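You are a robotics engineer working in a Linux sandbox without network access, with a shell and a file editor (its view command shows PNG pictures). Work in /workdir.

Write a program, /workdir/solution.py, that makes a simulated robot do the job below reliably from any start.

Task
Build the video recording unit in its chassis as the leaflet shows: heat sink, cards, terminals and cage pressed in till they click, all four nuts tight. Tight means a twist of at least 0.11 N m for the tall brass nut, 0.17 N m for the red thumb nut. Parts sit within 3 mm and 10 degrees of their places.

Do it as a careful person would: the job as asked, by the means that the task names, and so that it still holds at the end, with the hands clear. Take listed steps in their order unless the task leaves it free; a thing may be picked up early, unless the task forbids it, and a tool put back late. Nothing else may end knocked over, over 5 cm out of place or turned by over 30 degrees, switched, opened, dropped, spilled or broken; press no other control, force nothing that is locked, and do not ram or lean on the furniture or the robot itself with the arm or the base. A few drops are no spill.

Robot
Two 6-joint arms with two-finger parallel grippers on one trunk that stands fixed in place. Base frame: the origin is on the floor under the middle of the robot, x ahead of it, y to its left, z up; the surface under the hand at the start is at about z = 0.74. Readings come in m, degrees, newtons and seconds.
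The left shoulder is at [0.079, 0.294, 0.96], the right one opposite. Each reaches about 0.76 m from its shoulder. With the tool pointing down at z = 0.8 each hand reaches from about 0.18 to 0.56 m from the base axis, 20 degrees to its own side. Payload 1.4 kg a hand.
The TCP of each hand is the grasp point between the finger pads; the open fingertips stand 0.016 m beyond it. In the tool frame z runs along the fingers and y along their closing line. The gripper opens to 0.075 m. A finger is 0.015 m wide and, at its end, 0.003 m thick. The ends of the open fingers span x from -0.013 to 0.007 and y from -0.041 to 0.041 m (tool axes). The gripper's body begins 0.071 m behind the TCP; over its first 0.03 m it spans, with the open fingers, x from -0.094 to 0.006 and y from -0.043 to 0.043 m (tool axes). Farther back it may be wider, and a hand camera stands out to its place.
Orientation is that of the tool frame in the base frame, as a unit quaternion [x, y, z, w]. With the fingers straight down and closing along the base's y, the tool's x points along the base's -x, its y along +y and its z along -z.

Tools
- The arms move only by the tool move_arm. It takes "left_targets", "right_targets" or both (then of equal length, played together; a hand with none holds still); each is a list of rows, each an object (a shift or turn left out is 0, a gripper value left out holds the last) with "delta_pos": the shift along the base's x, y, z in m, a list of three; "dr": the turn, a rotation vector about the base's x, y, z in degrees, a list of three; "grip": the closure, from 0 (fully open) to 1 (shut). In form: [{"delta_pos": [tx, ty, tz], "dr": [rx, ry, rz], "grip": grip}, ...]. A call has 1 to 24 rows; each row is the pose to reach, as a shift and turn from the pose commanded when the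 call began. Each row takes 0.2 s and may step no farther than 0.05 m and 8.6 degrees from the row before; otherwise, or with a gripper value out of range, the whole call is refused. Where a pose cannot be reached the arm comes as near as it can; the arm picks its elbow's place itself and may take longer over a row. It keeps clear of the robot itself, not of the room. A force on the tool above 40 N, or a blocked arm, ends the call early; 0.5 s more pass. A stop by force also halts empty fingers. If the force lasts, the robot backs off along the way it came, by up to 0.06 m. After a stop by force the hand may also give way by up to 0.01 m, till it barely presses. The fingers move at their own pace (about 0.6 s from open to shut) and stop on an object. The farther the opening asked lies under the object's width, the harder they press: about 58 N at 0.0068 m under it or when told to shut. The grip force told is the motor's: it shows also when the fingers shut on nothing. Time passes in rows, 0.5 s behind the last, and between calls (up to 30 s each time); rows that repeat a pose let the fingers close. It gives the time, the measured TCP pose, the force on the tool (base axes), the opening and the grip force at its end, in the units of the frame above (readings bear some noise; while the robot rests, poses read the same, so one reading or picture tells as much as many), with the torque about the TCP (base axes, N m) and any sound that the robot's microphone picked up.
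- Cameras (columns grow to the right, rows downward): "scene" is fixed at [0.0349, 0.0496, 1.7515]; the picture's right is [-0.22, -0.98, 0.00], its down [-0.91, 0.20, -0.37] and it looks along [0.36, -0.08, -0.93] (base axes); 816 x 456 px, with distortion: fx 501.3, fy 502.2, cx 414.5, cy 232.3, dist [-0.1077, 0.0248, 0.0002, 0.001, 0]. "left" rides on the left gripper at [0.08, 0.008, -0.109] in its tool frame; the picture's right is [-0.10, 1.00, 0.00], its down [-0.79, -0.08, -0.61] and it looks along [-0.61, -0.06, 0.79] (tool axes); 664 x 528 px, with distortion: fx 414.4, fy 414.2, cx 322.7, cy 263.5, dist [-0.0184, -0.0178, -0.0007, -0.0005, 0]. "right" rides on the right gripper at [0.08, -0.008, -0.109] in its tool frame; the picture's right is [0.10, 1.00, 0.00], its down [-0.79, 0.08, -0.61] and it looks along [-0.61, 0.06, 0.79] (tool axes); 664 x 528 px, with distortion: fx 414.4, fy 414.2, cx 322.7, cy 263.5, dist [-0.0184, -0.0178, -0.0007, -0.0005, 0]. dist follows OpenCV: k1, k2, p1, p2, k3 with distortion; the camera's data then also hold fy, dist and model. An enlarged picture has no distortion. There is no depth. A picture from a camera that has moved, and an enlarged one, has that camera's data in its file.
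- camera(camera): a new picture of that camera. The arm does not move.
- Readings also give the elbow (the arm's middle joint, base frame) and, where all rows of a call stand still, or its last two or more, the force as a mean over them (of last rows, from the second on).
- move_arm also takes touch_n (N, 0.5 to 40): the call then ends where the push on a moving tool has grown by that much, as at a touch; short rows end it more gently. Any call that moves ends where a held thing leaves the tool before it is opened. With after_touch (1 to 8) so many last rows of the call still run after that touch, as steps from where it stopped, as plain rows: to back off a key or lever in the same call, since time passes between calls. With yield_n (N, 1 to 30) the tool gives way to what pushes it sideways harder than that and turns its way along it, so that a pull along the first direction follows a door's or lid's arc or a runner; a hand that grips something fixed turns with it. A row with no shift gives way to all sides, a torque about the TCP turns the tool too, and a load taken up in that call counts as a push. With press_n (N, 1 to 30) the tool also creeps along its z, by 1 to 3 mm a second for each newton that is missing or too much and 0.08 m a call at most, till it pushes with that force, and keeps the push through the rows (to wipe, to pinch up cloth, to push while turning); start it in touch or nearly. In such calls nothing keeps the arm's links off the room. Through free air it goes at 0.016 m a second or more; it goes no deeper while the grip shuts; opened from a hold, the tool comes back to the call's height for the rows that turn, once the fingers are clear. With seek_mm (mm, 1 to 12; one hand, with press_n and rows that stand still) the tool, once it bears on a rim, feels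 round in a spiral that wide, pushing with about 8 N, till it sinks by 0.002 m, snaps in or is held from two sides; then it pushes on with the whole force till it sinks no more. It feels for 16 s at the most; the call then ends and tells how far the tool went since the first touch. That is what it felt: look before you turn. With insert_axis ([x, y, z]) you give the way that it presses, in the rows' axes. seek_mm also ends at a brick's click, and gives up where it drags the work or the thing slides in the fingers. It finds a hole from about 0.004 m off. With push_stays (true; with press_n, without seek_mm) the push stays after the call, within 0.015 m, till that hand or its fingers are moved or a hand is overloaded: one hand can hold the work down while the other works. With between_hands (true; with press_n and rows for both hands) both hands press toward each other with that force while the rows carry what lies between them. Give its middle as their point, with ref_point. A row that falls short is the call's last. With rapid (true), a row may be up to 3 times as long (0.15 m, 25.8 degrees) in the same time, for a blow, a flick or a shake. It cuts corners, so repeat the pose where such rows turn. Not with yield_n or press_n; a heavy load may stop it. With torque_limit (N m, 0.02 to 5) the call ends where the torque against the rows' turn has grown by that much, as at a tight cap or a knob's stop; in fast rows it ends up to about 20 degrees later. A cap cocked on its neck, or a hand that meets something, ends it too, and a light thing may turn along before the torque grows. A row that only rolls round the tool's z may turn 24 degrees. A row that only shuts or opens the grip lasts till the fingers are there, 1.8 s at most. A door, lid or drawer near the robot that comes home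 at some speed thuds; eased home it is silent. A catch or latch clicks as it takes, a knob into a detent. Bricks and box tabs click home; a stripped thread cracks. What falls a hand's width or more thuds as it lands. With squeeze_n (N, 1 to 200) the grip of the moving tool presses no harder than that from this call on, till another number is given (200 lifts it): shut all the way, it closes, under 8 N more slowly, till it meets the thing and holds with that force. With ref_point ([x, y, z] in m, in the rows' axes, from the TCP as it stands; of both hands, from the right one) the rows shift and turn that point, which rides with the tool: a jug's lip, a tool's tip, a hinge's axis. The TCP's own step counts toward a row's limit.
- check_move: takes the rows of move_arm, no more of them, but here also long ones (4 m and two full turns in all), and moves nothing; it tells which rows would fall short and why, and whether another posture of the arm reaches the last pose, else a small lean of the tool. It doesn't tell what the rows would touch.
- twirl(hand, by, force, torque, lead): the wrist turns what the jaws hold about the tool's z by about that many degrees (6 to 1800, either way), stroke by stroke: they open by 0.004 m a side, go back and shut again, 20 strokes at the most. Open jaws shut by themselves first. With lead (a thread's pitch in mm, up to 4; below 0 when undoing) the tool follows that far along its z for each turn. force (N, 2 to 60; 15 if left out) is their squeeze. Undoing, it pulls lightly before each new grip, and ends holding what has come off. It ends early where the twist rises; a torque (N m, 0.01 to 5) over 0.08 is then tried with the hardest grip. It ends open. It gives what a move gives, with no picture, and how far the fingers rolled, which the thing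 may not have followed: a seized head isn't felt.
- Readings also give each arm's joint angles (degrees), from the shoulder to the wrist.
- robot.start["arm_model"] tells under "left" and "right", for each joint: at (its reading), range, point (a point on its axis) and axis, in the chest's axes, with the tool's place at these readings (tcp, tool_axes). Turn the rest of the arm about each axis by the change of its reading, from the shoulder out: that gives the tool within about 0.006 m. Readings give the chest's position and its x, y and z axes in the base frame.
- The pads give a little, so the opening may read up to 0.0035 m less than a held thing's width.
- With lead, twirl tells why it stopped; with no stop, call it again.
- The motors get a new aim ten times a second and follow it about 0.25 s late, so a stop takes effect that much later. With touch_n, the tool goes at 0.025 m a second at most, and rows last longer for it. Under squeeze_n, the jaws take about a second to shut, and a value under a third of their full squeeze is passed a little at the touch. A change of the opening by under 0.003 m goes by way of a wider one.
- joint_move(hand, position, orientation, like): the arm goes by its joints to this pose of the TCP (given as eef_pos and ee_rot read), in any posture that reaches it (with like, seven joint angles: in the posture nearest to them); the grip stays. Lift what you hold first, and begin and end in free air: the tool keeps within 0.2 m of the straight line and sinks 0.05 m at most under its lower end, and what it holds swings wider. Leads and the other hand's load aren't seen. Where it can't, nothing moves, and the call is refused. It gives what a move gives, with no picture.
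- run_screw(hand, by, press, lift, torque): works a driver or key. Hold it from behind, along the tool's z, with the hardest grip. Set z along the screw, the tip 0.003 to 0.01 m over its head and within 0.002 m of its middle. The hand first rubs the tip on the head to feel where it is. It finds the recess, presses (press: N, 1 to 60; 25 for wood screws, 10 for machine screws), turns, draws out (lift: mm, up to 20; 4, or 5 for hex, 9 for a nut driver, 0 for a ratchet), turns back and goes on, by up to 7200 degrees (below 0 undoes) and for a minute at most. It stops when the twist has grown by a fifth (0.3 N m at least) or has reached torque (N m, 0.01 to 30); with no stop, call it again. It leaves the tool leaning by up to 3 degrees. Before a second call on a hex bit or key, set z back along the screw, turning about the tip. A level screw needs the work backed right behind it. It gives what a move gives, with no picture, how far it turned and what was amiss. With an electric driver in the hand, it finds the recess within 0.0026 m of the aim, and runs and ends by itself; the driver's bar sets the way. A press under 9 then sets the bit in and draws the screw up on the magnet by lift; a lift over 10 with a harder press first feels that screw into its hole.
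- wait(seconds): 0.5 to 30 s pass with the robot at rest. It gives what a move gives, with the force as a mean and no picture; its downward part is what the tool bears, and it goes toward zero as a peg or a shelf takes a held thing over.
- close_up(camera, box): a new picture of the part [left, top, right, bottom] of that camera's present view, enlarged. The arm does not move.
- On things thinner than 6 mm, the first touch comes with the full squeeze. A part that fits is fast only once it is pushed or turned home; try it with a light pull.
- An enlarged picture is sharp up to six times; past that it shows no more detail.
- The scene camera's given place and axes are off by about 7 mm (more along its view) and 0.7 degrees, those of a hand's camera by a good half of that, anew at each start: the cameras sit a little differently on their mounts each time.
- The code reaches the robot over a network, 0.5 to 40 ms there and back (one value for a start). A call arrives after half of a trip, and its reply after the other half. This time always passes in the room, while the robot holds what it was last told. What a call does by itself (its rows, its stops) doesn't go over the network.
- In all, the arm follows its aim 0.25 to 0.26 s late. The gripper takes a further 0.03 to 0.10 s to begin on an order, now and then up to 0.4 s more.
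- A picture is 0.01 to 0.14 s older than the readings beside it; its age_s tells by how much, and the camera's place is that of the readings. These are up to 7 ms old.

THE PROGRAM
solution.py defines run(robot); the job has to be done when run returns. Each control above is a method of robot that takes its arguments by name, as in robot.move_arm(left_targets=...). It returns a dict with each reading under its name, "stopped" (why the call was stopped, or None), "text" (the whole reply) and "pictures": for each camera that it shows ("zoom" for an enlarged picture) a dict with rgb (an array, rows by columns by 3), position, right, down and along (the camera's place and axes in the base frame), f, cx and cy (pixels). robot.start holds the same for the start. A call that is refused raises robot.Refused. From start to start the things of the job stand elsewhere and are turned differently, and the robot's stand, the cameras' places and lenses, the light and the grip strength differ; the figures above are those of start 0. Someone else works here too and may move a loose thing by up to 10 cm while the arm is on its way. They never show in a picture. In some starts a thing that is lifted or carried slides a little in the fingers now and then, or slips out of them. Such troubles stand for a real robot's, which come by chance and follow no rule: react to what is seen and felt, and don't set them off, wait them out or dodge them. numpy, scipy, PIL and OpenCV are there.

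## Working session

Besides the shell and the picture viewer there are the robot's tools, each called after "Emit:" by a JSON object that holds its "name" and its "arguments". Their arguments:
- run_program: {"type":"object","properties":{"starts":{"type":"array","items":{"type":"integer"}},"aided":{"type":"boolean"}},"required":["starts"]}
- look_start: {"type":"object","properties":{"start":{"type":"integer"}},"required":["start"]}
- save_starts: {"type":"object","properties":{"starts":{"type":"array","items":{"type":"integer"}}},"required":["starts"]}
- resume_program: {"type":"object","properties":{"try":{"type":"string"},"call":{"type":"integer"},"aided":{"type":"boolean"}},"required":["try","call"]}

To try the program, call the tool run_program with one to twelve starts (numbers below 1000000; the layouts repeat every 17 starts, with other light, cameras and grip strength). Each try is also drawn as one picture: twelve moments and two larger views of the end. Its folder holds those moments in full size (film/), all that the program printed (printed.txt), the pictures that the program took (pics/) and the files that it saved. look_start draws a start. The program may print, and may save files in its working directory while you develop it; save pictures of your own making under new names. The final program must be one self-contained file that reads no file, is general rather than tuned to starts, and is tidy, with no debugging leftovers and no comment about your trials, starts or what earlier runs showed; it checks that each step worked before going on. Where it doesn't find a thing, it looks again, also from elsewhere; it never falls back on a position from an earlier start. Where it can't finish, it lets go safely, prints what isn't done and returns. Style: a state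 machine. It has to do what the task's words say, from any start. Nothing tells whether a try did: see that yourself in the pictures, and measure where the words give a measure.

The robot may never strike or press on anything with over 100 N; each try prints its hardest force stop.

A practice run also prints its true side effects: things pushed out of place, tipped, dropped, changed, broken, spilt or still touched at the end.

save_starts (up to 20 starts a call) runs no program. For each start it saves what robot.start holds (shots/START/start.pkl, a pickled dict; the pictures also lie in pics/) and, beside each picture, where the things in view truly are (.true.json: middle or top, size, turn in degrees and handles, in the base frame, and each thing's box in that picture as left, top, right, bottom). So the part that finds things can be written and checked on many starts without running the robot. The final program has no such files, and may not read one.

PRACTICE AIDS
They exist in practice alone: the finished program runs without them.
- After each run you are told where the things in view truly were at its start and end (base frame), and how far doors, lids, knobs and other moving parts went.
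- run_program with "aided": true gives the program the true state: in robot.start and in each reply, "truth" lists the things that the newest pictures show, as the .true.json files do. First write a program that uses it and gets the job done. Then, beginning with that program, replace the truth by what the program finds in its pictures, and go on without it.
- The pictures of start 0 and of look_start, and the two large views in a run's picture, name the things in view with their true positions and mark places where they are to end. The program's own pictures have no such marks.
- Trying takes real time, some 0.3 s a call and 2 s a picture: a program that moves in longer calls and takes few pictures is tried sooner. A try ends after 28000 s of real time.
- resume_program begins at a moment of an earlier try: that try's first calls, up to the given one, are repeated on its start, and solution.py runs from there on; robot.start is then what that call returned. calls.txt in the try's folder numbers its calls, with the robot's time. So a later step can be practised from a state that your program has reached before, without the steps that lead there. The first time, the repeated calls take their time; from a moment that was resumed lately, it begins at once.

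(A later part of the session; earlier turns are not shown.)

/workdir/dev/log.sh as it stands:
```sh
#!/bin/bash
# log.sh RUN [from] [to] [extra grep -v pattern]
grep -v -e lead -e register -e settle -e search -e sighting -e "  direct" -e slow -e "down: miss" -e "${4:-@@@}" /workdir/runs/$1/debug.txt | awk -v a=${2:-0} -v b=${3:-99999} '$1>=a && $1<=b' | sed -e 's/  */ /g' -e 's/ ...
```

```bash
cd /workdir && cat src/f_arm.py src/g_motion.py src/h_sight.py
```

```text
# --------------------------------------------------------------------------------------------------------- arm

STIFFNESS = np.radians([80.0, 80, 80, 10, 10, 10]) * 1000
FRICTION = np.array([0.15, 0.46, 0.27, 0.22, 0.18, 0.22])
SCATTER = np.array([0.12, 0.2, 0.4, 0.35, 0.17, 0.17])
ROW_SHIFT, ROW_TURN, ROWS = 47.0, 8.2, 24

# What is learnt of an arm: joint offsets, how three joints bend, the kit's shift and turn, the tool's shift and turn.
USUAL_BEND = (0.6, 0.0, 0.85)
ERROR_SPREAD = np.array([1, 1.5, 1.5, 3, 3, 4, 0.5, 0.4, 0.5, 15, 15, 8, 0.6, 0.6, 1, 0.7, 0.7, 0.7, 0.3, 0.3, 0.3])
KIT_NEAR = np.array([535.0, 0.0, 750.0])
UNEXPLAINED = np.diag(np.r_[0.7, 0.7, 0.7, 0.18, 0.18, 0.18] ** 2)


def difference(A, B):
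    """The shift of the origin and the turn that lead from pose B to pose A."""
    return np.r_[A[:3, 3] - B[:3, 3], spin_of(A[:3, :3] @ B[:3, :3].T)]


class Trouble(Exception):
    """A step did not go as planned."""


class Calibration:
    """Where the tool truly is in the world for given joint readings, learnt from sightings of the kit."""

    def __init__(self, side, kit):
        self.side, self.sightings = side, []
        self.guess = np.r_[np.zeros(6), USUAL_BEND, kit[:3, 3] - KIT_NEAR, spin_of(kit), np.zeros(6)]
        self.errors, self.spread = self.guess, np.diag(ERROR_SPREAD ** 2)

    @staticmethod
    def frames(errors):
        return pose(KIT_NEAR + errors[9:12], spin(errors[12:15])), pose(errors[15:18], spin(errors[18:21]))

    @staticmethod
    def bend(q, errors):
        lever = np.sin(np.radians(np.cumsum(q[..., 1:4], -1)))
        extra = np.zeros(np.shape(q)) + errors[:6]
        extra[..., 1:4] += errors[6:9] * (lever - (0.5, 0.9, 0.3))
        return extra

    def tool(self, q, errors=None):
        errors = self.errors if errors is None else errors
        kit, tip = self.frames(errors)
        return inv(kit) @ chain(self.side, q + self.bend(q, errors))[0] @ tip

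    def readings(self, T):
        """The joint readings at which the tool is at these world poses."""
        kit, tip = self.frames(self.errors)
        true = joints(self.side, kit @ T @ inv(tip))
        q = true - self.bend(true - self.errors[:6], self.errors)
        q[..., 2] = np.where(true[..., 2] < JOINT_LOW[2] - 4, np.minimum(true[..., 2], q[..., 2]), q[..., 2])
        return q

    def rates(self, q):
        here = self.tool(q)
        return np.array([difference(self.tool(q, self.errors + d), here) for d in 0.1 * np.eye(len(self.errors))]).T / 0.1

    def doubt(self, q):
        """The covariance of the tool's pose."""
        J = self.rates(q)
        return J @ self.spread @ J.T + UNEXPLAINED

    def learn(self, q, T, info):
        """Takes in a sighting of the tool at T. One that disagrees with all the others counts for little."""
        noise = 4 * np.linalg.inv(info + trust(100, 30)) + UNEXPLAINED
        self.sightings = self.sightings[:12] + self.sightings[12:][-45:] + [[q, T, noise, None]]
        for _ in range(4 if len(self.sightings) < 6 else 1):
            for sighting in self.sightings:
                if len(self.sightings) < 6 or sighting[3] is None:
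                    sighting[3] = self.rates(sighting[0])
            misses = np.array([difference(T, self.tool(q)) for q, T, _, _ in self.sightings])
            noises, J = (np.array([sighting[k] for sighting in self.sightings]) for k in (2, 3))
            for again in range(4):
                JW = J.transpose(0, 2, 1) @ np.linalg.inv(noises)
                self.spread = np.linalg.inv(np.diag(ERROR_SPREAD ** -2) + (JW @ J).sum(0))
                step = self.spread @ ((self.guess - self.errors) / ERROR_SPREAD ** 2 + np.einsum("kij,kj->i", JW, misses))
                rest = (misses - J @ step)[..., None]
                odd = (rest * np.linalg.solve(noises - J @ self.spread @ J.transpose(0, 2, 1), rest)).sum((1, 2))
                if len(odd) < 4 or odd.max() < 35:
                    break
                noises[odd.argmax()] *= 30
            self.errors = self.errors + step


class Arm:
    """One arm. aim is the pose last commanded and read the pose last read, both in the base frame."""

    def __init__(self, robot, side, kit):
        self.robot, self.side = robot, side
        self.calibration = Calibration(side, kit)
        self.local = HERE
        self.note(robot.start)
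        self.aim = self.read
        self.told_mount = inv(self.read) @ View(robot.start["pictures"][side]).told
        self.mount = self.told_mount
        self.opening, self.load, self.anchor = WIDEST, None, None
        self.heard, self.whites, self.wary = "", [], 0.0

    def call(self, control, **arguments):
        reply = getattr(self.robot, control)(**arguments)
        self.heard += str(reply.get("heard") or "")
        return reply

    def note(self, reply):
        def value(name):
            return np.asarray(reply[f"{self.side}_{name}"], float)

        self.read = pose(1000 * value("eef_pos"), Rotation.from_quat(value("ee_rot")).as_matrix())
        self.q, self.width = joints(self.side, self.read), 1000 * float(value("width"))
        self.force, self.moment, self.squeeze = value("force"), value("moment"), float(value("gripper_force"))

    @property
    def T(self):
        """The tool's pose in the world."""
        return self.local @ self.calibration.tool(self.q)

    @property
    def known(self):
        return len(self.calibration.sightings) >= 3 and len(self.whites) > 0

    @property
    def white(self):
        """The shades in which the hand's camera shows the mat."""
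        return np.median(self.whites, 0)

    def readings(self, T):
        return self.calibration.readings(inv(self.local) @ T)

    def reach(self, poses):
        """The leeway that the joints and the trunk leave at these world poses; negative where the arm cannot go."""
        q = self.readings(poses)
        spare = leeway(q)
        some = spare > 0
        if some.any():
            spare[some] = np.minimum(spare[some], 2 * (trunk_room(self.side, q[some]) - self.wary) - 2.5)
        return spare

    def shell(self):
        """The hand with what it holds."""
        hand = hand_shell(self.side, self.width)
        if self.load is None:
            return hand
        return np.vstack([hand, shell_of(apply(self.load.T, self.load.model.skin), 0)])

    def cover(self):
        """What hides things from the hand's camera."""
        T = self.T
        return [(hand_cover(round(self.width * 2) / 2), T)] + ([(self.load.model, T @ self.load.T)] if self.load else [])

    def send(self, aims, openings=None, **options):
        """Plays the aims as rows, each with its opening of the fingers. Tells whether they all ran."""
        openings = np.clip(np.broadcast_to(self.opening if openings is None else openings, len(aims)), 0, WIDEST)
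        self.opening = float(openings[-1])
        for k in range(0, len(aims), ROWS):
            steps = [difference(T, self.aim) for T in aims[k:k + ROWS]]
            rows = [{"delta_pos": (s[:3] / 1000).tolist(), "dr": s[3:].tolist(), "grip": float(1 - opening / WIDEST)}
                    for s, opening in zip(steps, openings[k:])]
            reply = self.call("move_arm", **{self.side + "_targets": rows}, **options)
            self.note(reply)
            self.wary = min(self.wary + 3 * ("robot's body" in reply["text"]), 9)
            trace(self, aims[k:k + ROWS])  #d
            self.aim = aims[k:k + ROWS][-1]
            if reply["stopped"] or "out of reach" in reply["text"]:
                self.aim = self.read
                return False
        return True

    def follow(self, legs):
        """Moves the aim straight in joint space through the postures of each leg, easing in and out of the legs."""
        aims, start = [], joints(self.side, self.aim)
        for leg in legs:
            corners = np.vstack([start, leg])
            fine = np.vstack([corners[:1]] + [np.linspace(a, b, 7)[1:] for a, b in zip(corners, corners[1:])])
            poses = [chain(self.side, q)[0] for q in fine]
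            run = np.cumsum([0] + [max(d / ROW_SHIFT, a / ROW_TURN, 1e-6) for d, a in map(gap, poses, poses[1:])])
            size = run[-1] * 1.03
            count = int(np.ceil(size + min(size, 2) / 2))
            speeds = np.minimum(np.minimum(np.arange(count), np.arange(count)[::-1]) / 2 + 0.5, 1)
            marks = run[-1] * np.cumsum(speeds) / speeds.sum()
            aims += [chain(self.side, q)[0] for q in np.array([np.interp(marks, run, column) for column in fine.T]).T]
            start = corners[-1]
        return self.send(aims + aims[-1:])

    def posture(self, T, force=(0, 0, 0), point=(0, 0, 0), twist=(0, 0, 0)):
        """The joint aims that hold the tool at T while a point of it pushes with a force (N) and twists (N mm)."""
        q = self.readings(T)
        J = jacobian(self.side, q, apply(chain(self.side, q)[0], point))
        return q + (np.degrees(J[:3]).T @ force + J[3:].T @ twist) / STIFFNESS

    def rows(self, postures, lead=1.0):
        """The aims that lead through joint aims, each joint led by that share of its friction."""
        postures, aims = np.array(postures), [self.aim]
        earlier = np.vstack([np.tile(self.q, (4, 1)), postures])[:len(postures)]
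        for q in postures + lead * FRICTION * np.tanh((postures - earlier) / SCATTER):
            last, goal = aims[-1], chain(self.side, q)[0]
            count = int(max(np.divide(gap(last, goal), (ROW_SHIFT, ROW_TURN)))) + 1
            aims += [blend(last, goal, (k + 1) / count) for k in range(count)]
        return aims[1:]

    def steer(self, postures, lead=1.0, rest=1):
        """Plays joint aims and then rests for some rows. Tells whether they all ran."""
        aims = self.rows(postures, lead)
        return self.send(aims + aims[-1:] * rest)

    def glide(self, goals, step=6.0, point=(0, 0, 0), force=(0, 0, 0)):
        """Moves a point of the tool straight from pose to pose, by about step mm a row."""
        postures = []
        for start, goal in zip([self.T, *goals], goals):
            count = int(max(np.divide(gap(start, goal, point), (step, step)))) + 1
            postures += [self.posture(blend(start, goal, (k + 1) / count, point), force, point) for k in range(count)]
        if not self.steer(postures):
            raise Trouble("the arm was stopped")

    def miss(self, T, point=(0, 0, 0)):
        return apply(T, point) - apply(self.T, point)

    def learn_aim(self, T):
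        """In free air, what the tool misses of a pose beyond its scatter is owed to the load or to a stop."""
        q = self.readings(T)
        share = 0.95 - 0.85 * np.exp(-np.sum(((q - self.q) / SCATTER) ** 2) / 40)
        miss = share * difference(self.read, chain(self.side, q)[0])
        self.aim = pose(self.aim[:3, 3] + miss[:3], spin(miss[3:]) @ self.aim[:3, :3])

    def settle(self, T, within=(1.5, 1.5, 2.5), tries=3, point=(0, 0, 0)):
        """Glides to a pose in free air, again till it is there."""
        for _ in range(tries):
            self.glide([T], 8.0, point)
            self.learn_aim(T)
            debug(f"   settle {self.miss(T, point).round(1)} {gap(T, self.T)[1]:.1f}")  #d
            if (np.abs(self.miss(T, point)) < within).all() and gap(T, self.T)[1] < 1.0:
                break

    def open(self, opening):
        self.send([self.aim], opening, squeeze_n=200)

    def close(self, force):
        self.send([self.aim], 0, squeeze_n=force)

    def picture(self, points=None, least=110):
        """A picture of the hand's camera, enlarged to these world points if any are given."""
        if points is None:
            view = View(self.call("camera", camera=self.side)["pictures"][self.side])
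        else:
            q = apply(inv(self.T @ self.mount), points)
            pixels = HAND_CENTRE + HAND_FOCUS * q[:, :2] / np.maximum(q[:, 2:], 1)
            half = HAND_SIZE / 2 * np.clip((np.ptp(pixels, axis=0) / HAND_SIZE).max(), least / HAND_SIZE[0], 1)
            middle = np.clip((pixels.min(0) + pixels.max(0)) / 2, half, HAND_SIZE - half)
            corners = np.r_[middle - half, middle + half].round().astype(int).tolist()
            view = View(self.call("close_up", camera=self.side, box=corners)["pictures"]["zoom"])
        view.T = self.T @ self.mount
        return view

# ------------------------------------------------------------------------------------------------------ motion

PARK = np.array([45.0, -5, 95, 75, 0, 0])
TRANSIT_ROOM, LEEWAY, SMALL_PARTS_TOP = 11.0, 2.5, 40.0


def raised(side, q, height):
    """The posture that holds the tool so much higher, or as near to that as the joints allow."""
    if height <= 0:
        return q
    q = joints(side, shifted(chain(side, q)[0], height * Z))
    q = q + max(JOINT_LOW[2] + LEEWAY - q[2], 0) * np.array([0, -0.5, 1, -0.5, 0, 0])
    return np.clip(q, JOINT_LOW + LEEWAY, JOINT_HIGH - LEEWAY)


def passage(arm, relief, shell, a, b, floor):
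    """The least room that the hand has on the straight way between two postures, also over a level floor."""
    count = int(np.abs((b - a) * (1, 1, 0.7, 0.5, 0.4, 0.3)).sum() / 1.6) + 2
    trunk = trunk_room(arm.side, np.linspace(a, b, count))
    if trunk.min() < min(arm.wary + 2, trunk[0] - 0.5, trunk[-1] - 0.5):
        return -np.inf
    poses = np.array([arm.local @ arm.calibration.tool(q) for q in np.linspace(a, b, count)])
    return min(relief.room(poses, shell).min(), (poses[:, 2, :3] @ shell[:, :3].T + poses[:, 2, 3:]).min() - floor)


def route(arm, relief, goal):
    """Postures that lead to the goal: up, across and down, as low as there is room."""
    shell, ends = arm.shell(), (arm.q, goal)
    poses = np.array([arm.local @ arm.calibration.tool(q) for q in ends])
    tight = np.minimum(relief.room(poses, shell), 2) - 2.5
    floor = SMALL_PARTS_TOP if np.linalg.norm(poses[0, :2, 3] - poses[1, :2, 3]) > 70 else -np.inf
    inner = [np.r_[q[0] * share + PARK[0] * SIDES[arm.side] * (1 - share), PARK[1:4], q[4:] * share]
             for share in (1, 0.6) for q in [(arm.q + goal) / 2]]
    for middle, level in itertools.product([None] + inner, (-np.inf, 50, 75, 100, 125, 150, 175, 210, 250)):
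        up, down = ([raised(arm.side, q, h) for h in np.linspace(0, lift, 2 + int(lift // 70))] if lift > 0 else [q]
                    for q, lift in zip(ends, np.maximum(level - poses[:, 2, 3], 0)))
        across = [up[-1], down[-1]] if middle is None else [up[-1], middle, down[-1]]
        legs = [(across, TRANSIT_ROOM, floor), (up, tight[0], -np.inf), (down, tight[1], -np.inf)]
        if all(passage(arm, relief, shell, a, b, low) >= least for leg, least, low in legs for a, b in zip(leg, leg[1:])):
            return [leg for leg in (up[1:], across[1:], down[-2::-1]) if leg]
    raise Trouble("no free way for the arm")


def travel(arm, relief, goal):
    """Takes the arm to a posture or a world pose."""
    goal = goal if goal.ndim == 1 else arm.readings(goal)
    if np.abs(goal - arm.q).max() > 0.8 and not arm.follow(route(arm, relief, goal)):
        raise Trouble("the arm was stopped on its way")


def vantages(arm, targets, distances, rng, slant=45):
    """Tool poses that the arm can take and from which its camera sees a target just past the fingertips."""
    count = len(targets)
    sight = arm.mount[:3, :3] @ unit([0, -0.22, 1])
    facing = np.degrees(np.arctan2(*(targets[:, :2] + KIT_NEAR[:2] - SHOULDER[:2] * (1, SIDES[arm.side])).T[::-1]))
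    R = (Rotation.from_rotvec(np.outer(facing + rng.uniform(-120, 120, count), Z), degrees=True)
         * Rotation.from_rotvec(np.outer(angle(sight, Z) - rng.uniform(0, slant, count), Y), degrees=True)
         * Rotation.from_matrix(DOWN)
         * Rotation.from_rotvec(np.outer(rng.uniform(-50, 50, count), sight), degrees=True)).as_matrix()
    poses = np.tile(HERE, (count, 1, 1))
    poses[:, :3, :3] = R
    poses[:, :3, 3] = targets - R @ arm.mount[:3, 3] - rng.uniform(*distances, (count, 1)) * (R @ sight)
    return poses[arm.reach(poses) > 2 * LEEWAY]


@functools.lru_cache(16)
def open_sky(side, width):
    """Which directions (every fourth pixel) the hand leaves free for its camera, with a margin."""
    eye = at(80, 8 * SIDES[side], -109)
    R = spin(5.7 * SIDES[side] * Z) @ spin(-37.6 * Y) @ spin(90 * Z)
    pixels = np.stack(np.meshgrid(*(np.arange(2, n, 4) for n in HAND_SIZE)), -1)
    rays = np.dstack([(pixels - HAND_CENTRE) / HAND_FOCUS, np.ones(pixels.shape[:2])]) @ R.T
    return ~hand_cover(width).hides(eye, eye + 300 * rays.reshape(-1, 3), 3.0).reshape(pixels.shape[:2])


def in_picture(arm, poses, points):
    """For each tool pose and each point: whether the hand's camera sees it past the fingers."""
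    camera = poses @ arm.told_mount
    q = (points - camera[:, None, :3, 3]) @ camera[:, :3, :3]
    pixels = HAND_CENTRE + HAND_FOCUS * q[..., :2] / np.maximum(q[..., 2:], 1)
    inside = ((pixels > 20) & (pixels < HAND_SIZE - 20)).all(-1)
    u, v = np.moveaxis(np.clip(pixels, 0, HAND_SIZE - 1).astype(int) // 4, -1, 0)
    return inside & open_sky(arm.side, round(arm.width))[v, u]

# ------------------------------------------------------------------------------------------- sightings of the kit

FINGER_BOX = [175, 150, 495, 404]
KIT_FOUND = 0.42


def find_kit(view):
    """The pose of the mat with the chassis in a picture of the scene camera (base frame)."""
    grid = [pose(KIT_NEAR + (x, y, 0), spin(a * Z)) for x in range(-120, 121, 60) for y in range(-150, 151, 60)
            for a in (-4, 0, 4)]
    starts = [pose(view.on_level(view.pixels(T[:3, 3]), KIT_NEAR[2]), T[:3, :3])
              for _, T in slide(KIT, view, grid, 36, 4, most=500)[:5]]
    return max((fit(KIT, [view], T, trust((20, 20, 8), (0.7, 0.7, 4)), (5, 3, 2)) for T in starts), key=lambda f: f.score)


def measure_mount(arm):
    """Learns how the hand's camera truly sits, from the outline of the fingers at two openings."""
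    eye, found = arm.told_mount[:3, 3], None
    for opening in (22, WIDEST):
        arm.open(opening)
        view = View(arm.robot.close_up(camera=arm.side, box=FINGER_BOX)["pictures"]["zoom"], arm.told_mount)
        model = finger_outlines(arm.width)
        model.middle = np.zeros(3)
        if found is None:
            starts = slide(model, view, [pose(d * arm.told_mount[:3, 2]) for d in range(-12, 13, 3)], 14, 0.6)[:4]
            found = max((fit(model, [view], T, trust(5, 0.4), (1.5, 1, 0.6, 0.4, 0.25), about=eye, anchor=HERE)
                         for _, T in starts), key=lambda f: f.score)
        else:
            found = fit(model, [view], found.T, found.info, (1, 0.6, 0.4, 0.25), about=apply(found.T, eye))
    arm.mount = inv(found.T) @ arm.told_mount
    return found.score


def register(arm, views, covers, model=KIT):
    """Corrects the arm's calibration by the fixed things in pictures taken from one pose. Gives the fit's score."""
    arm.local = HERE
    T = arm.T
    for view in views[::-1]:
        view.T = T @ arm.mount
    eye, sight, covers = view.T[:3, 3], view.T[:3, 2], [*arm.cover(), *covers]
    doubt = arm.calibration.doubt(arm.q)
    prior = np.linalg.inv(6 * doubt)
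    turn = np.sqrt(np.trace(doubt[3:, 3:]) / 3)
    shift = np.hypot(np.sqrt(np.trace(doubt[:3, :3]) / 3), 4 * turn)
    best = fit(model, views, HERE, prior, (1.6, 1, 0.6, 0.4), covers, T[:3, 3], most=300) if shift < 3 else Fit(HERE)
    if best.score < KIT_FOUND + 0.08 and (shift > 3 or best.count > 150):
        turns, depths = (step * np.arange(-n, n + 1) for step, n in ((2.5, min(int(1.8 * turn), 6)), (18, int(shift > 7))))
        poses = [shifted(turned(HERE, a * sight, eye), d * sight) for a in turns for d in depths]
        for _, start in slide(model, view, poses, np.clip(5 * shift, 28, 85), 3, covers, 200)[:4]:
            found = fit(model, views, start, prior / 6, (4, 2.5, 1.5, 1, 0.6, 0.4), covers, T[:3, 3], HERE, 300)
            best = max(best, found, key=lambda f: f.score)
            if best.score > KIT_FOUND + 0.15:
                break
    true = inv(best.T) @ T
    miss = difference(true, T)
    odd = miss @ np.linalg.solve(doubt, miss) > 60
    debug(f"  register {best.score:.2f} n{best.count} shift {shift:.1f} miss {miss.round(1)}", "ODD" * int(odd))  #d
    if best.score < KIT_FOUND + 0.1 * odd or best.count < (250 if odd or shift > 5 else 60):
        return 0.0
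    arm.calibration.learn(arm.q, true, best.seen)
    modelled = arm.calibration.tool(arm.q)
    rest = np.linalg.solve(best.seen + np.linalg.inv(UNEXPLAINED), best.seen @ difference(true, modelled))
    arm.local = shifted(turned(HERE, rest[3:], modelled[:3, 3]), rest[:3])
    for view in views:
        view.T = arm.T @ arm.mount
    return best.score


def chassis_vantage(arm, relief, earlier, rng):
    """A tool pose from which the camera sees much of the kit, with a posture unlike the earlier ones."""
    targets = rng.uniform((-70, -40, 0), (0, 70, 0), (900, 3))
    poses = vantages(arm, targets, (240, 360), rng, 48)[:150]
    poses = poses[relief.room(poses, arm.shell()) > TRANSIT_ROOM]
    q = arm.readings(poses)
    novelty = np.min([np.linalg.norm(q - other, axis=1) for other in earlier] + [np.full(len(q), 45)], 0)
    return poses[np.argmax(in_picture(arm, poses, KIT.edges()[0][::15]).mean(1) * novelty)]
```

Emit:
{"name": "run_program", "arguments": {"starts": [9,3], "aided": true}}

```text
start 9: the simulator could not run this start; take another

start 3: the simulator could not run this start; take another
```

```bash
cd /workdir && ls -lt runs | head -6 && for d in $(ls -dt runs/* | head -2); do echo $d; ls -la $d | head; done; free -m; df -h /workdir | tail -1; OMP_NUM_THREADS=1 python -c "import solution; print('import ok')"
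```

```text
total 276
drwxr-xr-x 6 agent agent 4096 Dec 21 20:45 025_start3
drwxr-xr-x 6 agent agent 4096 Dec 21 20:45 025_start9
drwxr-xr-x 5 agent agent 4096 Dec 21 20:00 024_start12
drwxr-xr-x 5 agent agent 4096 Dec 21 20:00 024_start0
drwxr-xr-x 5 agent agent 4096 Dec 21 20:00 024_start3
runs/025_start3
total 196
drwxr-xr-x  6 agent agent  4096 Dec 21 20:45 .
drwxr-xr-x 71 agent agent  4096 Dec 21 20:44 ..
drwxr-xr-x  2 agent agent 69632 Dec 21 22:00 .link
-rw-r--r--  1 agent agent 73282 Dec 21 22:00 debug.txt
drwxr-xr-x  2 agent agent 24576 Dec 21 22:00 pics
-rw-r--r--  1 agent agent     0 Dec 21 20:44 printed.txt
drwxr-xr-x  2 agent agent  4096 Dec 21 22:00 snaps
-rw-r--r--  1 agent agent    69 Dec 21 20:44 solution.py
drwxr-xr-x  2 agent agent  4096 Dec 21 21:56 states
runs/025_start9
total 228
drwxr-xr-x  6 agent agent  4096 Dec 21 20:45 .
drwxr-xr-x 71 agent agent  4096 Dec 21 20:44 ..
drwxr-xr-x  2 agent agent 69632 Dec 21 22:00 .link
-rw-r--r--  1 agent agent 84685 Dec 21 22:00 debug.txt
drwxr-xr-x  2 agent agent 36864 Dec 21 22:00 pics
-rw-r--r--  1 agent agent     0 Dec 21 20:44 printed.txt
drwxr-xr-x  2 agent agent 12288 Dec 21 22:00 snaps
-rw-r--r--  1 agent agent    69 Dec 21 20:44 solution.py
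drwxr-xr-x  2 agent agent  4096 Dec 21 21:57 states
               total        used        free      shared  buff/cache   available
Mem:            3991         366        3502          13         354        3625
Swap:              0           0           0
/dev/vda        252G  3.8G   78G   5% /
import ok
```

```bash
cd /workdir && for r in 025_start9 025_start3; do echo $r; tail -5 runs/$r/debug.txt | cut -c1-200; ls runs/$r/pics | wc -l; du -sh runs/$r; grep -e "==" -e TROUBLE -e CRASH -e "GIVE UP" runs/$r/debug.txt | cut -c1-150; done; ps aux --sort=-%cpu | head -5
```

```text
025_start9
1282 2106.5    settle [ 2.5 -2.1  0.3] 0.8
1284 2106.5      true [-3.0, 2.8, 84.0] yaw -89.0 tilt 1 [40.0, 127.0]
1284 2106.5   register 0.00 n0 shift 1.1 miss [0. 0. 0. 0. 0. 0.] 
1284 2106.5   held 0.77/0.77 n360 from anchor [-0.9  0.1  0.9  1.3  0.  -0.1] 
1285 2109.3   lowered to 7.0: [-1.2  0.5  6.5 -0.2  0.1  0. ] 
860
216M	runs/025_start9
  60   91.3 == board [10. 35. 10.]
  88  130.8 == brass nut [30.  -5.  11.6]
 262  458.6 == brass nut [-24.   75.   11.6]
 380  727.6 == coin cell [-6.  -5.  11.6]
 432  803.2 GIVE UP coin cell
 434  835.3 == heat sink [ 6.  39.  12.6]
 457  870.9 == power card [20.  77.  11.6]
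 486  908.0 == memory card [-28.   27.   11.6]
 519  948.9 == terminal [46.  57.  11.6]
 541 1004.4 == terminal [46.  25.  11.6]
 578 1062.9 == fan [-48.  40.   6.]
 606 1103.9 == filter [-58.  40.   6.]
 641 1155.5 == cage [  0. -60.   6.]
 669 1205.9 == disk [  0.  -44.    8.7]
 709 1262.0 == disk [  0.  -76.    8.7]
 773 1378.7 == lid [ 0.  0. 20.]
 779 1392.8 TROUBLE in grip: the fingers did not get round the part
 788 1402.1 TROUBLE in grip: the fingers did not get round the part
1110 1854.5 TROUBLE in grip: the fingers did not get round the part
025_start3
1225 2061.5    push 2: off [ -0.  -14.    4.5] turn [-2.6 -1.3 -0.1] F [-1.8 -7.7  0.2] w 22.6 
1227 2061.5      true [-52.0, -43.2, 102.0] yaw -140.0 tilt 4 [94.0, 110.0]
1227 2061.5   register 0.13 n81 shift 1.0 miss [ 0.1 -1.4  0.1 -0.4 -0.3  0.2] 
1227 2061.5   held 0.82/0.83 n155 from anchor [1.1 0.2 0.9 0.1 4.  0.1] 
1227 2061.5   seen at [  1.7 -14.7   8.9  -2.    0.3  -0. ]
670
177M	runs/025_start3
  63   99.4 == board [10. 35. 10.]
  93  141.2 == brass nut [30.  -5.  11.6]
 244  451.0 == brass nut [-24.   75.   11.6]
 382  757.4 == coin cell [-6.  -5.  11.6]
 406  784.6 == heat sink [ 6.  39.  12.6]
 437  837.4 == power card [20.  77.  11.6]
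 493  921.9 == memory card [-28.   27.   11.6]
 525  975.9 == terminal [46.  57.  11.6]
 550 1004.9 == terminal [46.  25.  11.6]
 573 1032.9 == fan [-48.  40.   6.]
 731 1271.3 == filter [-58.  40.   6.]
 757 1302.6 == cage [  0. -60.   6.]
 783 1342.3 == disk [  0.  -44.    8.7]
 811 1391.2 == disk [  0.  -76.    8.7]
 833 1425.3 == lid [ 0.  0. 20.]
 864 1468.6 == red nut [ 53.  -24.5  86. ]
 976 1736.6 TROUBLE in test_nut: the arm was stopped at the nut
1000 1771.0 TROUBLE in turn_nut: the arm was stopped at the nut
1011 1783.7 TROUBLE in reach_nut: the fingers did not get round the part
1030 1806.2 TROUBLE in reach_nut: the arm was stopped at the nut
1052 1838.6 TROUBLE in turn_nut: the arm was stopped at the nut
1078 1874.5 TROUBLE in turn_nut: the arm was stopped at the nut
1101 1902.8 TROUBLE in reach_nut: the arm was stopped at the nut
1120 1927.5 TROUBLE in reach_nut: the arm was stopped at the nut
1142 1961.7 TROUBLE in turn_nut: the arm was stopped at the nut
1168 1997.1 TROUBLE in turn_nut: the arm was stopped at the nut
1173 2001.5 GIVE UP red nut
1175 2004.5 == red nut [-53.  -24.5  86. ]
1210 2047.0 TROUBLE in lower: the red nut does not go in
USER       PID %CPU %MEM    VSZ   RSS TTY      STAT START   TIME COMMAND
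root         1  0.4  0.3  68600 14016 ?        S<Ll 16:43   1:28 /process_api --firecracker-init --addr 0.0.0.0:2024 --max-ws-buffer-size 32768 --block-local-connections --log-vsock-port 5002 --control-vsock-port 5001 --listen-vsock-port 2024 --tcp-readiness-only --auth-required
root      5246  0.3  0.0      0     0 ?        I    20:44   0:15 [kdamond.0]
root        40  0.1  0.0      0     0 ?        SN   16:43   0:19 [khugepaged]
```

```bash
cd /workdir && for r in 025_start9 025_start3; do echo $r; stat -c '%y %n' runs/$r/debug.txt; ls -l --time-style=full-iso runs/$r/states | grep next_step | awk '{print substr($7,1,8),$9}' | tr '\n' ' '; echo; ls -lt --time-style=full-iso runs/$r/pics | head -4 | awk '{print $7,$9,$5}'; grep slow runs/$r/debug.txt | awk '{s[$4]+=$5;n[$4]++} END{for(k in s)print k,n[k],s[k]}'; done; uptime
```

```text
025_start9
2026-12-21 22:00:21.057723140 +0000 runs/025_start9/debug.txt
20:47:28 0060_next_step.pkl 20:48:32 0088_next_step.pkl 20:59:36 0262_next_step.pkl 21:10:23 0380_next_step.pkl 21:13:45 0434_next_step.pkl 21:14:59 0457_next_step.pkl 21:16:33 0486_next_step.pkl 21:18:27 0519_next_step.pkl 21:20:38 0541_next_step.pkl 21:23:35 0578_next_step.pkl 21:25:01 0606_next_step.pkl 21:26:15 0641_next_step.pkl 21:27:49 0669_next_step.pkl 21:29:34 0709_next_step.pkl 21:32:57 0773_next_step.pkl 
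  
00:00:00.000000000 000_left.json 278
00:00:00.000000000 000_left.png 425070
00:00:00.000000000 000_right.json 281
align 2 14.7
locate 1 6.7
survey 1 10.3
inspect 1 6.2
lower 1 7
approach 2 15.5
plan 3 91.3
search 1 6.8
025_start3
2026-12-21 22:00:27.907316461 +0000 runs/025_start3/debug.txt
20:47:40 0063_next_step.pkl 20:48:44 0093_next_step.pkl 20:58:06 0244_next_step.pkl 21:10:23 0382_next_step.pkl 21:11:23 0406_next_step.pkl 21:12:52 0437_next_step.pkl 21:16:09 0493_next_step.pkl 21:18:31 0525_next_step.pkl 21:19:33 0550_next_step.pkl 21:20:32 0573_next_step.pkl 21:27:55 0731_next_step.pkl 21:28:48 0757_next_step.pkl 21:30:06 0783_next_step.pkl 21:32:04 0811_next_step.pkl 21:33:13 0833_next_step.pkl 21:35:14 0864_next_step.pkl 21:54:22 1175_next_step.pkl 
  
00:00:00.000000000 000_left.json 277
00:00:00.000000000 000_left.png 439932
00:00:00.000000000 000_right.json 278
align 2 16.1
survey 1 19
lower 2 13.3
approach 2 20.2
plan 3 30.6
 22:01:10 up  5:17,  0 users,  load average: 0.29, 0.18, 0.18
```

```bash
cd /workdir && W=200 dev/log.sh 025_start9 60 400 | head -170
```

```text
 60 91.3 == board [10. 35. 10.]
 60 91.3 plan 6.4 left w8 lean 21>21 onto seat [22. 238. 8.] > [10. 35. 10.]
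 64 101.2 true [17.0, 239.8, 15.0] yaw -70.0 tilt 0 [8.0, 23.0]
 64 101.2 seen 0.70 c0.76 s0.92 moved 8.2 0.7
 67 109.1 at grip: miss [0.4 -0.1 -1.2] 0.1 force [-2.8 0. 1.2]
 68 110.2 closed: width 7.2 of 8.4 squeeze 54.9 miss [-0. -0.4 -1.3]
 72 114.2 true [13.0, 41.8, 113.0] yaw -90.0 tilt 3 [102.0, 123.0]
 72 114.2 held 0.56/0.56 n1115 from anchor [0.8 -0.2 -1.2 0.1 -0. 0.] 
 77 120.5 true [10.0, 34.8, 39.0] yaw -90.0 tilt 0 [31.0, 47.0]
 77 120.5 held 0.56/0.57 n1114 from anchor [0.9 -0.2 -1.3 -0.2 -0. 0.1] 
 78 123.7 lowered to 5.0: [-1.4 -1.3 0.5 0.2 -0. -0.1] 
 80 125.4 push 2: off [-0.6 0.9 -1.4] turn [0.4 0.1 0.] F [-9.4 3. 1.7] w 7.2 
 82 125.4 true [10.0, 34.8, 18.0] yaw -90.0 tilt 0 [10.0, 25.0]
 82 125.4 held 0.56/0.56 n1072 from anchor [0.8 -0.2 -1.2 0. -0.1 0.] 
 82 125.4 seen at [0. -0.1 -0.2 0. 0. -0.1]
 88 130.8 true [10.0, 34.8, 17.0] yaw -90.0 tilt 0 [10.0, 25.0]
 88 130.8 seated 0.70 c0.76 s0.44 n1203 off [-0.4 0.2 -0.1 0.1 -0.2 0.1]
 88 130.8 == brass nut [30. -5. 11.6]
 88 130.8 plan 2.6 left w16 lean 33>33 onto seat [-216. 251. 11.] > [30. -5. 12.]
 91 140.2 true [-191.0, 194.8, 11.0] yaw -24.0 tilt 0 [0.0, 22.0]
 91 140.2 true [-216.0, 251.8, 11.0] yaw 151.0 tilt 0 [0.0, 22.0]
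 91 140.2 seen 0.86 c0.80 s1.00 moved 0.1 0.4
 93 149.9 at grip: miss [1. -0.3 0.1] 0.4 force [0.3 -0.6 0.4]
 94 150.8 closed: width 14.9 of 16.0 squeeze 54.8 miss [0.7 -0. -0.1]
 98 155.6 true [29.0, -4.2, 46.0] yaw -161.0 tilt 1 [34.0, 57.0]
 98 155.6 held 0.85/0.85 n168 from anchor [0.2 -0.1 0.1 -0.3 -0. 0.6] 
 99 158.5 lowered to 3.5: [0.7 -1.1 2.9 -0.3 -0.3 0.] 
 101 160.2 push 2: off [0.4 -1.3 -1.7] turn [-0.4 -0.4 -0.1] F [-0.5 -0.3 2.3] w 14.9 
 103 160.2 true [30.0, -5.2, 27.0] yaw -161.0 tilt 0 [16.0, 38.0]
 103 160.2 held 0.84/0.84 n149 from anchor [0.2 -0.1 0.1 -0.4 0.4 0.5] 
 103 160.2 seen at [1.3 -0.9 3.1 -0. 0.1 -0.]
 109 165.3 true [30.0, -5.2, 27.0] yaw -161.0 tilt 0 [16.0, 38.0]
 109 165.3 seated 0.79 c0.83 s0.99 n243 off [0.3 0.1 4.1 -0. 0.4 -0.]
 109 165.3 stroke left 60.0 lean 36
 112 168.5 true [30.0, -5.2, 27.0] yaw -161.0 tilt 0 [16.0, 38.0]
 114 171.4 at grip: miss [-0.5 -0.7 -0.2] 0.1 force [-2.1 0.8 1.3]
 124 183.2 first twists [0.03 0.12 0.03 0.01 0.03 0.07 0. 0.09] w 14.9 sq 37.5
 126 189.1 stroke 60 twist 0.05 off [1. 1.4 -0.2 0. 0.1 0.5] sq 37.6 
 128 195.0 stroke 120 twist 0.05 off [0.7 0.8 -0.9 -0.1 0. 0.8] sq 37.8 
 130 200.9 stroke 180 twist -0.00 off [0.8 0.7 -0.6 0.1 0.1 0.4] sq 37.2 
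 132 206.8 stroke 240 twist 0.09 off [1.1 1.3 -0.7 -0. 0. 0.5] sq 37.7 
 134 213.1 stroke 300 twist 0.03 off [1.2 0.7 -0.7 -0.2 0.1 0.5] sq 37.5 
 136 219.2 stroke 360 twist 0.07 off [0. 0.1 -0.1 -0.1 0.1 0.7] sq 36.6 
 145 231.5 test 420 twists [0.03 0.03 0.05 0.01 -0.02 0.09 0.06 0.02] sq 37.5 
 147 237.4 stroke 480 twist 0.03 off [0.7 0.8 -0.1 -0.3 0.1 0.8] sq 38.4 
 149 243.2 stroke 540 twist 0.01 off [0.8 0.5 -0.2 -0.1 -0. 0.6] sq 37.7 
 151 248.9 stroke 600 twist 0.07 off [1.2 1.4 -0.8 -0.2 0.2 0.3] sq 36.8 
 153 254.8 stroke 660 twist 0.02 off [0.8 1. -0.2 -0.1 -0. 0.7] sq 37.7 
 155 260.5 stroke 720 twist 0.05 off [0.9 1.7 -0.4 0.1 0.3 0.2] sq 37.6 
 157 266.4 stroke 780 twist 0.02 off [0.6 0.4 -0.6 0. 0.1 0.5] sq 38.0 
 166 277.5 test 840 twists [0.02 -0.02 0.03 -0. -0.01 0.04 0.04 0.02] sq 37.3 
 168 283.4 stroke 900 twist 0.03 off [0.9 1.3 -0.1 -0.1 0.1 0.4] sq 37.4 
 170 289.1 stroke 960 twist 0.12 off [1.3 2.1 -1.7 0.2 0.2 0.1] sq 38.0 
 179 300.7 test 1020 twists [0.01 -0.01 -0. 0.02 0.02 0.13 0.05 0.04] sq 37.5 
 181 306.6 stroke 1080 twist 0.04 off [0.8 1.1 -0.1 0. -0.1 0.7] sq 38.4 
 183 312.7 stroke 1140 twist -0.02 off [1.4 1.4 -0.1 0.1 0. 0.7] sq 38.2 
 185 319.6 stroke 1200 twist 0.01 off [0.3 1.2 -0.7 0.2 0.3 0.5] sq 37.1 
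 187 325.7 stroke 1260 twist 0.14 off [1.6 1.4 -1.2 -0.2 0. 0.7] sq 37.2 
 196 337.6 test 1320 twists [0.02 -0.03 0.08 0.03 0.02 0.06 0.06 0.17] sq 36.2 
 198 344.2 stroke 1380 twist 0.01 off [0.3 1.2 -0.8 -0.2 0. 0.7] sq 37.1 
 200 349.9 stroke 1440 twist 0.11 off [1.2 2. -0.3 -0. 0.1 0.6] sq 37.5 
 209 361.5 test 1500 twists [0.04 0.07 0. 0.01 0.02 0.08 0.01 -0.04] sq 37.1 
 211 367.4 stroke 1560 twist 0.03 off [0.8 0.9 -0.5 -0.3 -0.1 0.4] sq 37.5 
 213 373.3 stroke 1620 twist 0.03 off [1.1 1.1 -0.3 0.1 0.2 0.3] sq 38.0 
 215 379.4 stroke 1680 twist 0.00 off [1.1 0. 0.2 -0.1 0.1 0.4] sq 38.7 
 217 385.1 stroke 1740 twist 0.07 off [0.8 0.1 0.1 -0.2 -0.2 0.6] sq 37.3 
 226 395.9 test 1800 twists [0.04 0.08 0.02 0.01 0.05 0.06 0.01 0.05] sq 36.7 
 228 402.6 stroke 1860 twist 0.03 off [1. 0.6 -0.5 -0.1 -0. 0.7] sq 37.3 
 230 408.6 stroke 1920 twist 0.07 off [0.5 0.9 0. -0.1 -0. 0.7] sq 36.6 
 232 414.4 stroke 1980 twist 0.03 off [0.4 0.6 -1. -0.2 0.1 0.8] sq 37.1 
 234 420.5 stroke 2040 twist 0.01 off [1. 0.3 -0.2 0. 0.1 0.5] sq 38.5 
 236 426.2 stroke 2100 twist 0.02 off [0.6 0.4 -0.5 0.2 0.2 0.8] sq 37.3 
 238 432.1 stroke 2160 twist 0.17 off [0.3 2.4 -0.2 0.3 0.6 1.4] sq 39.5 
 247 443.2 test 2220 twists [0.11 0.19 0.2 0.17 0.11 0.29 0.16 0.12] sq 39.0 
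 256 454.2 test 2280 twists [0.09 0.18 0.27 0.1 0.12 0.18 0.17 0.14] sq 38.9 
 262 458.6 true [30.0, -5.2, 23.0] yaw 149.0 tilt 0 [12.0, 34.0]
 262 458.6 seated 0.82 c0.69 s0.90 n212 off [0.4 0.2 -0.1 0.2 0.3 -0.]
 262 458.6 == brass nut [-24. 75. 11.6]
 262 458.6 plan 1.4 left w16 lean 7>9 onto seat [-191. 195. 12.] > [-24. 75. 12.]
 265 465.4 true [-191.0, 194.8, 11.0] yaw -24.0 tilt 0 [0.0, 22.0]
 265 465.4 true [30.0, -5.2, 23.0] yaw 149.0 tilt 0 [12.0, 34.0]
 265 465.4 seen 0.78 c0.83 s1.00 moved 0.8 1.4
 267 469.4 at grip: miss [0.9 0.5 -0.4] 0.2 force [0.6 0.6 1.4]
 268 470.3 closed: width 15.0 of 16.0 squeeze 55.1 miss [1.5 0.4 0.2]
 272 474.4 true [-22.0, 77.8, 47.0] yaw 16.0 tilt 1 [35.0, 58.0]
 272 474.4 true [30.0, -5.2, 23.0] yaw 149.0 tilt 0 [12.0, 34.0]
 272 474.4 held 0.76/0.77 n136 from anchor [1. 0.1 0.4 1.1 -0.3 0.1] 
 275 475.8 true [-25.0, 74.8, 39.0] yaw 16.0 tilt 0 [28.0, 50.0]
 275 475.8 true [30.0, -5.2, 23.0] yaw 149.0 tilt 0 [12.0, 34.0]
 275 475.8 held 0.77/0.77 n137 from anchor [0.9 0.1 0.5 1.3 -0.3 0.2] 
 276 478.2 lowered to 3.5: [0.2 1. 3. 0.2 0.1 -0.] 
 278 479.8 push 2: off [0.7 1.5 -1.4] turn [0.4 -0. -0.] F [7.6 -1.7 1.7] w 15.0 
 280 479.8 true [-24.0, 74.8, 27.0] yaw 15.0 tilt 0 [16.0, 38.0]
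 280 479.8 true [30.0, -5.2, 23.0] yaw 149.0 tilt 0 [12.0, 34.0]
 280 479.8 held 0.77/0.77 n136 from anchor [1. 0. 0.4 1.1 -0.9 0.2] 
 280 479.8 seen at [0.3 0.6 3.2 0.9 0.1 0.]
 286 485.4 true [-24.0, 74.8, 27.0] yaw 15.0 tilt 0 [16.0, 38.0]
 286 485.4 true [30.0, -5.2, 23.0] yaw 149.0 tilt 0 [12.0, 34.0]
 286 485.4 seated 0.79 c0.74 s1.00 n206 off [0.5 0. 4.1 0.9 -0.3 -0.]
 286 485.4 stroke left 105.0 lean 48
 289 492.3 true [-24.0, 74.8, 27.0] yaw 15.0 tilt 0 [16.0, 38.0]
 289 492.3 true [30.0, -5.2, 23.0] yaw 149.0 tilt 0 [12.0, 34.0]
 292 495.9 at grip: miss [0.7 -0.3 0.5] 0.4 force [0.1 0.3 0.4]
 302 509.6 first twists [0.03 -0.02 0.05 0.05 0.04 0.04 0.04 0.03] w 14.9 sq 37.2
 304 518.0 stroke 105 twist -0.01 off [1.1 1.5 0.9 0.2 -0.1 0.6] sq 41.1 
 306 526.5 stroke 210 twist -0.08 off [1.3 1.1 -0.1 0.3 -0.1 0.5] sq 37.7 
 308 535.0 stroke 315 twist 0.04 off [1.1 1.6 0.2 0.3 -0.1 0.8] sq 41.3 
 310 543.9 stroke 420 twist 0.04 off [1.2 1.4 0.3 0.1 -0.3 0.4] sq 37.5 
 312 552.4 stroke 525 twist -0.01 off [1.3 1.4 0.7 0.1 0.2 0.2] sq 37.8 
 314 561.0 stroke 630 twist -0.08 off [1.3 1. 0.1 0.2 -0.1 0.3] sq 38.9 
 323 575.1 test 735 twists [-0.04 -0. 0.02 0.01 -0. 0.03 0.01 -0.09] sq 38.1 
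 325 584.1 stroke 840 twist 0.01 off [1. 1.6 0.2 0. -0.1 0.3] sq 38.0 
 327 592.9 stroke 945 twist 0.00 off [1. 1.2 0.2 0. 0.1 0.3] sq 38.2 
 329 601.7 stroke 1050 twist -0.00 off [1.2 1.1 0.7 0. 0.1 0.3] sq 39.1 
 331 610.1 stroke 1155 twist -0.02 off [1.1 1. 0.1 -0. 0.2 0.] sq 38.2 
 333 618.8 stroke 1260 twist -0.03 off [0.9 1.2 0.5 0.2 -0. 0.4] sq 39.1 
 335 627.3 stroke 1365 twist 0.03 off [1. 0.9 0.7 0. 0. 0.5] sq 38.6 
 344 641.3 test 1470 twists [0.03 0.01 0.06 0.02 0.02 0.02 0.02 -0.02] sq 39.1 
 346 649.9 stroke 1575 twist -0.04 off [0.7 0.9 -0.3 0. 0.1 0.3] sq 37.6 
 348 658.5 stroke 1680 twist -0.01 off [0.7 0.8 0.5 -0.1 0.1 0.4] sq 38.8 
 350 667.1 stroke 1785 twist 0.04 off [0.2 0.5 0.2 0.1 0.2 -0.1] sq 38.3 
 352 676.6 stroke 1890 twist 0.02 off [0.7 0.8 -0.1 0. 0. 0.1] sq 38.5 
 354 685.1 stroke 1995 twist 0.11 off [0.3 -0.1 -0.4 0.1 0.1 0.1] sq 38.7 
 356 694.5 stroke 2100 twist 0.15 off [1.3 1.9 -0. 0.2 0.2 0.5] sq 39.1 
 365 709.4 test 2205 twists [0.04 0.12 0.23 0.11 0.11 0.26 0.08 0.08] sq 38.9 
 374 723.1 test 2310 twists [0.14 0.1 0.16 0.11 0.14 0.08 0.07 0.13] sq 38.5 
 380 727.6 true [-24.0, 73.8, 23.0] yaw -46.0 tilt 0 [12.0, 34.0]
 380 727.6 true [30.0, -6.2, 23.0] yaw 149.0 tilt 0 [12.0, 34.0]
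 380 727.6 seated 0.76 c0.67 s0.71 n198 off [0.7 -0.2 -0.1 0.1 0.3 -0.]
 380 727.6 == coin cell [-6. -5. 11.6]
 380 727.6 plan 4.4 right w3 lean 9>27 onto seat [-170. 78. 10.] > [-1. -5. 13.]
 384 737.9 true [-171.0, 77.8, 10.0] yaw -90.0 tilt 9 [-2.0, 21.0]
 384 737.9 seen 0.87 c0.69 s0.82 moved 0.6 1.5
 386 744.1 at grip: miss [0.2 -0.5 0.4] 0.3 force [0.4 0.5 1.7]
 387 745.1 closed: width 1.9 of 3.2 squeeze 54.9 miss [1.3 -0.7 0.6]
 392 750.2 true [-7.0, -5.2, 47.0] yaw -90.0 tilt 28 [33.0, 60.0]
 392 750.2 held 0.89/0.89 n69 from anchor [-0.4 -0. -0.2 -0.9 -0.4 -0.7] 
 396 753.0 true [-11.0, -10.2, 30.0] yaw -91.0 tilt 28 [16.0, 43.0]
 396 753.0 held 0.92/0.92 n68 from anchor [-0.4 -0. -0.2 -0.9 -0.4 -0.6] 
 397 755.6 lowered to 1.1: [3.7 1.9 5. 0.8 0. 0.1] 
 398 756.4 push 2: off [9.4 7.6 13.2] turn [2. -2.3 0.1] F [4.2 3.8 3.] w 1.9 
 400 756.4 true [-8.0, -6.2, 21.0] yaw -91.0 tilt 29 [8.0, 35.0]
 400 756.4 held 0.74/0.83 n34 from anchor [-2.1 0. -1.4 -0.3 -3.3 0.4] SLID
 400 756.4 seen at [2.6 0. 0.9 0.6 -0. -1.1]
```

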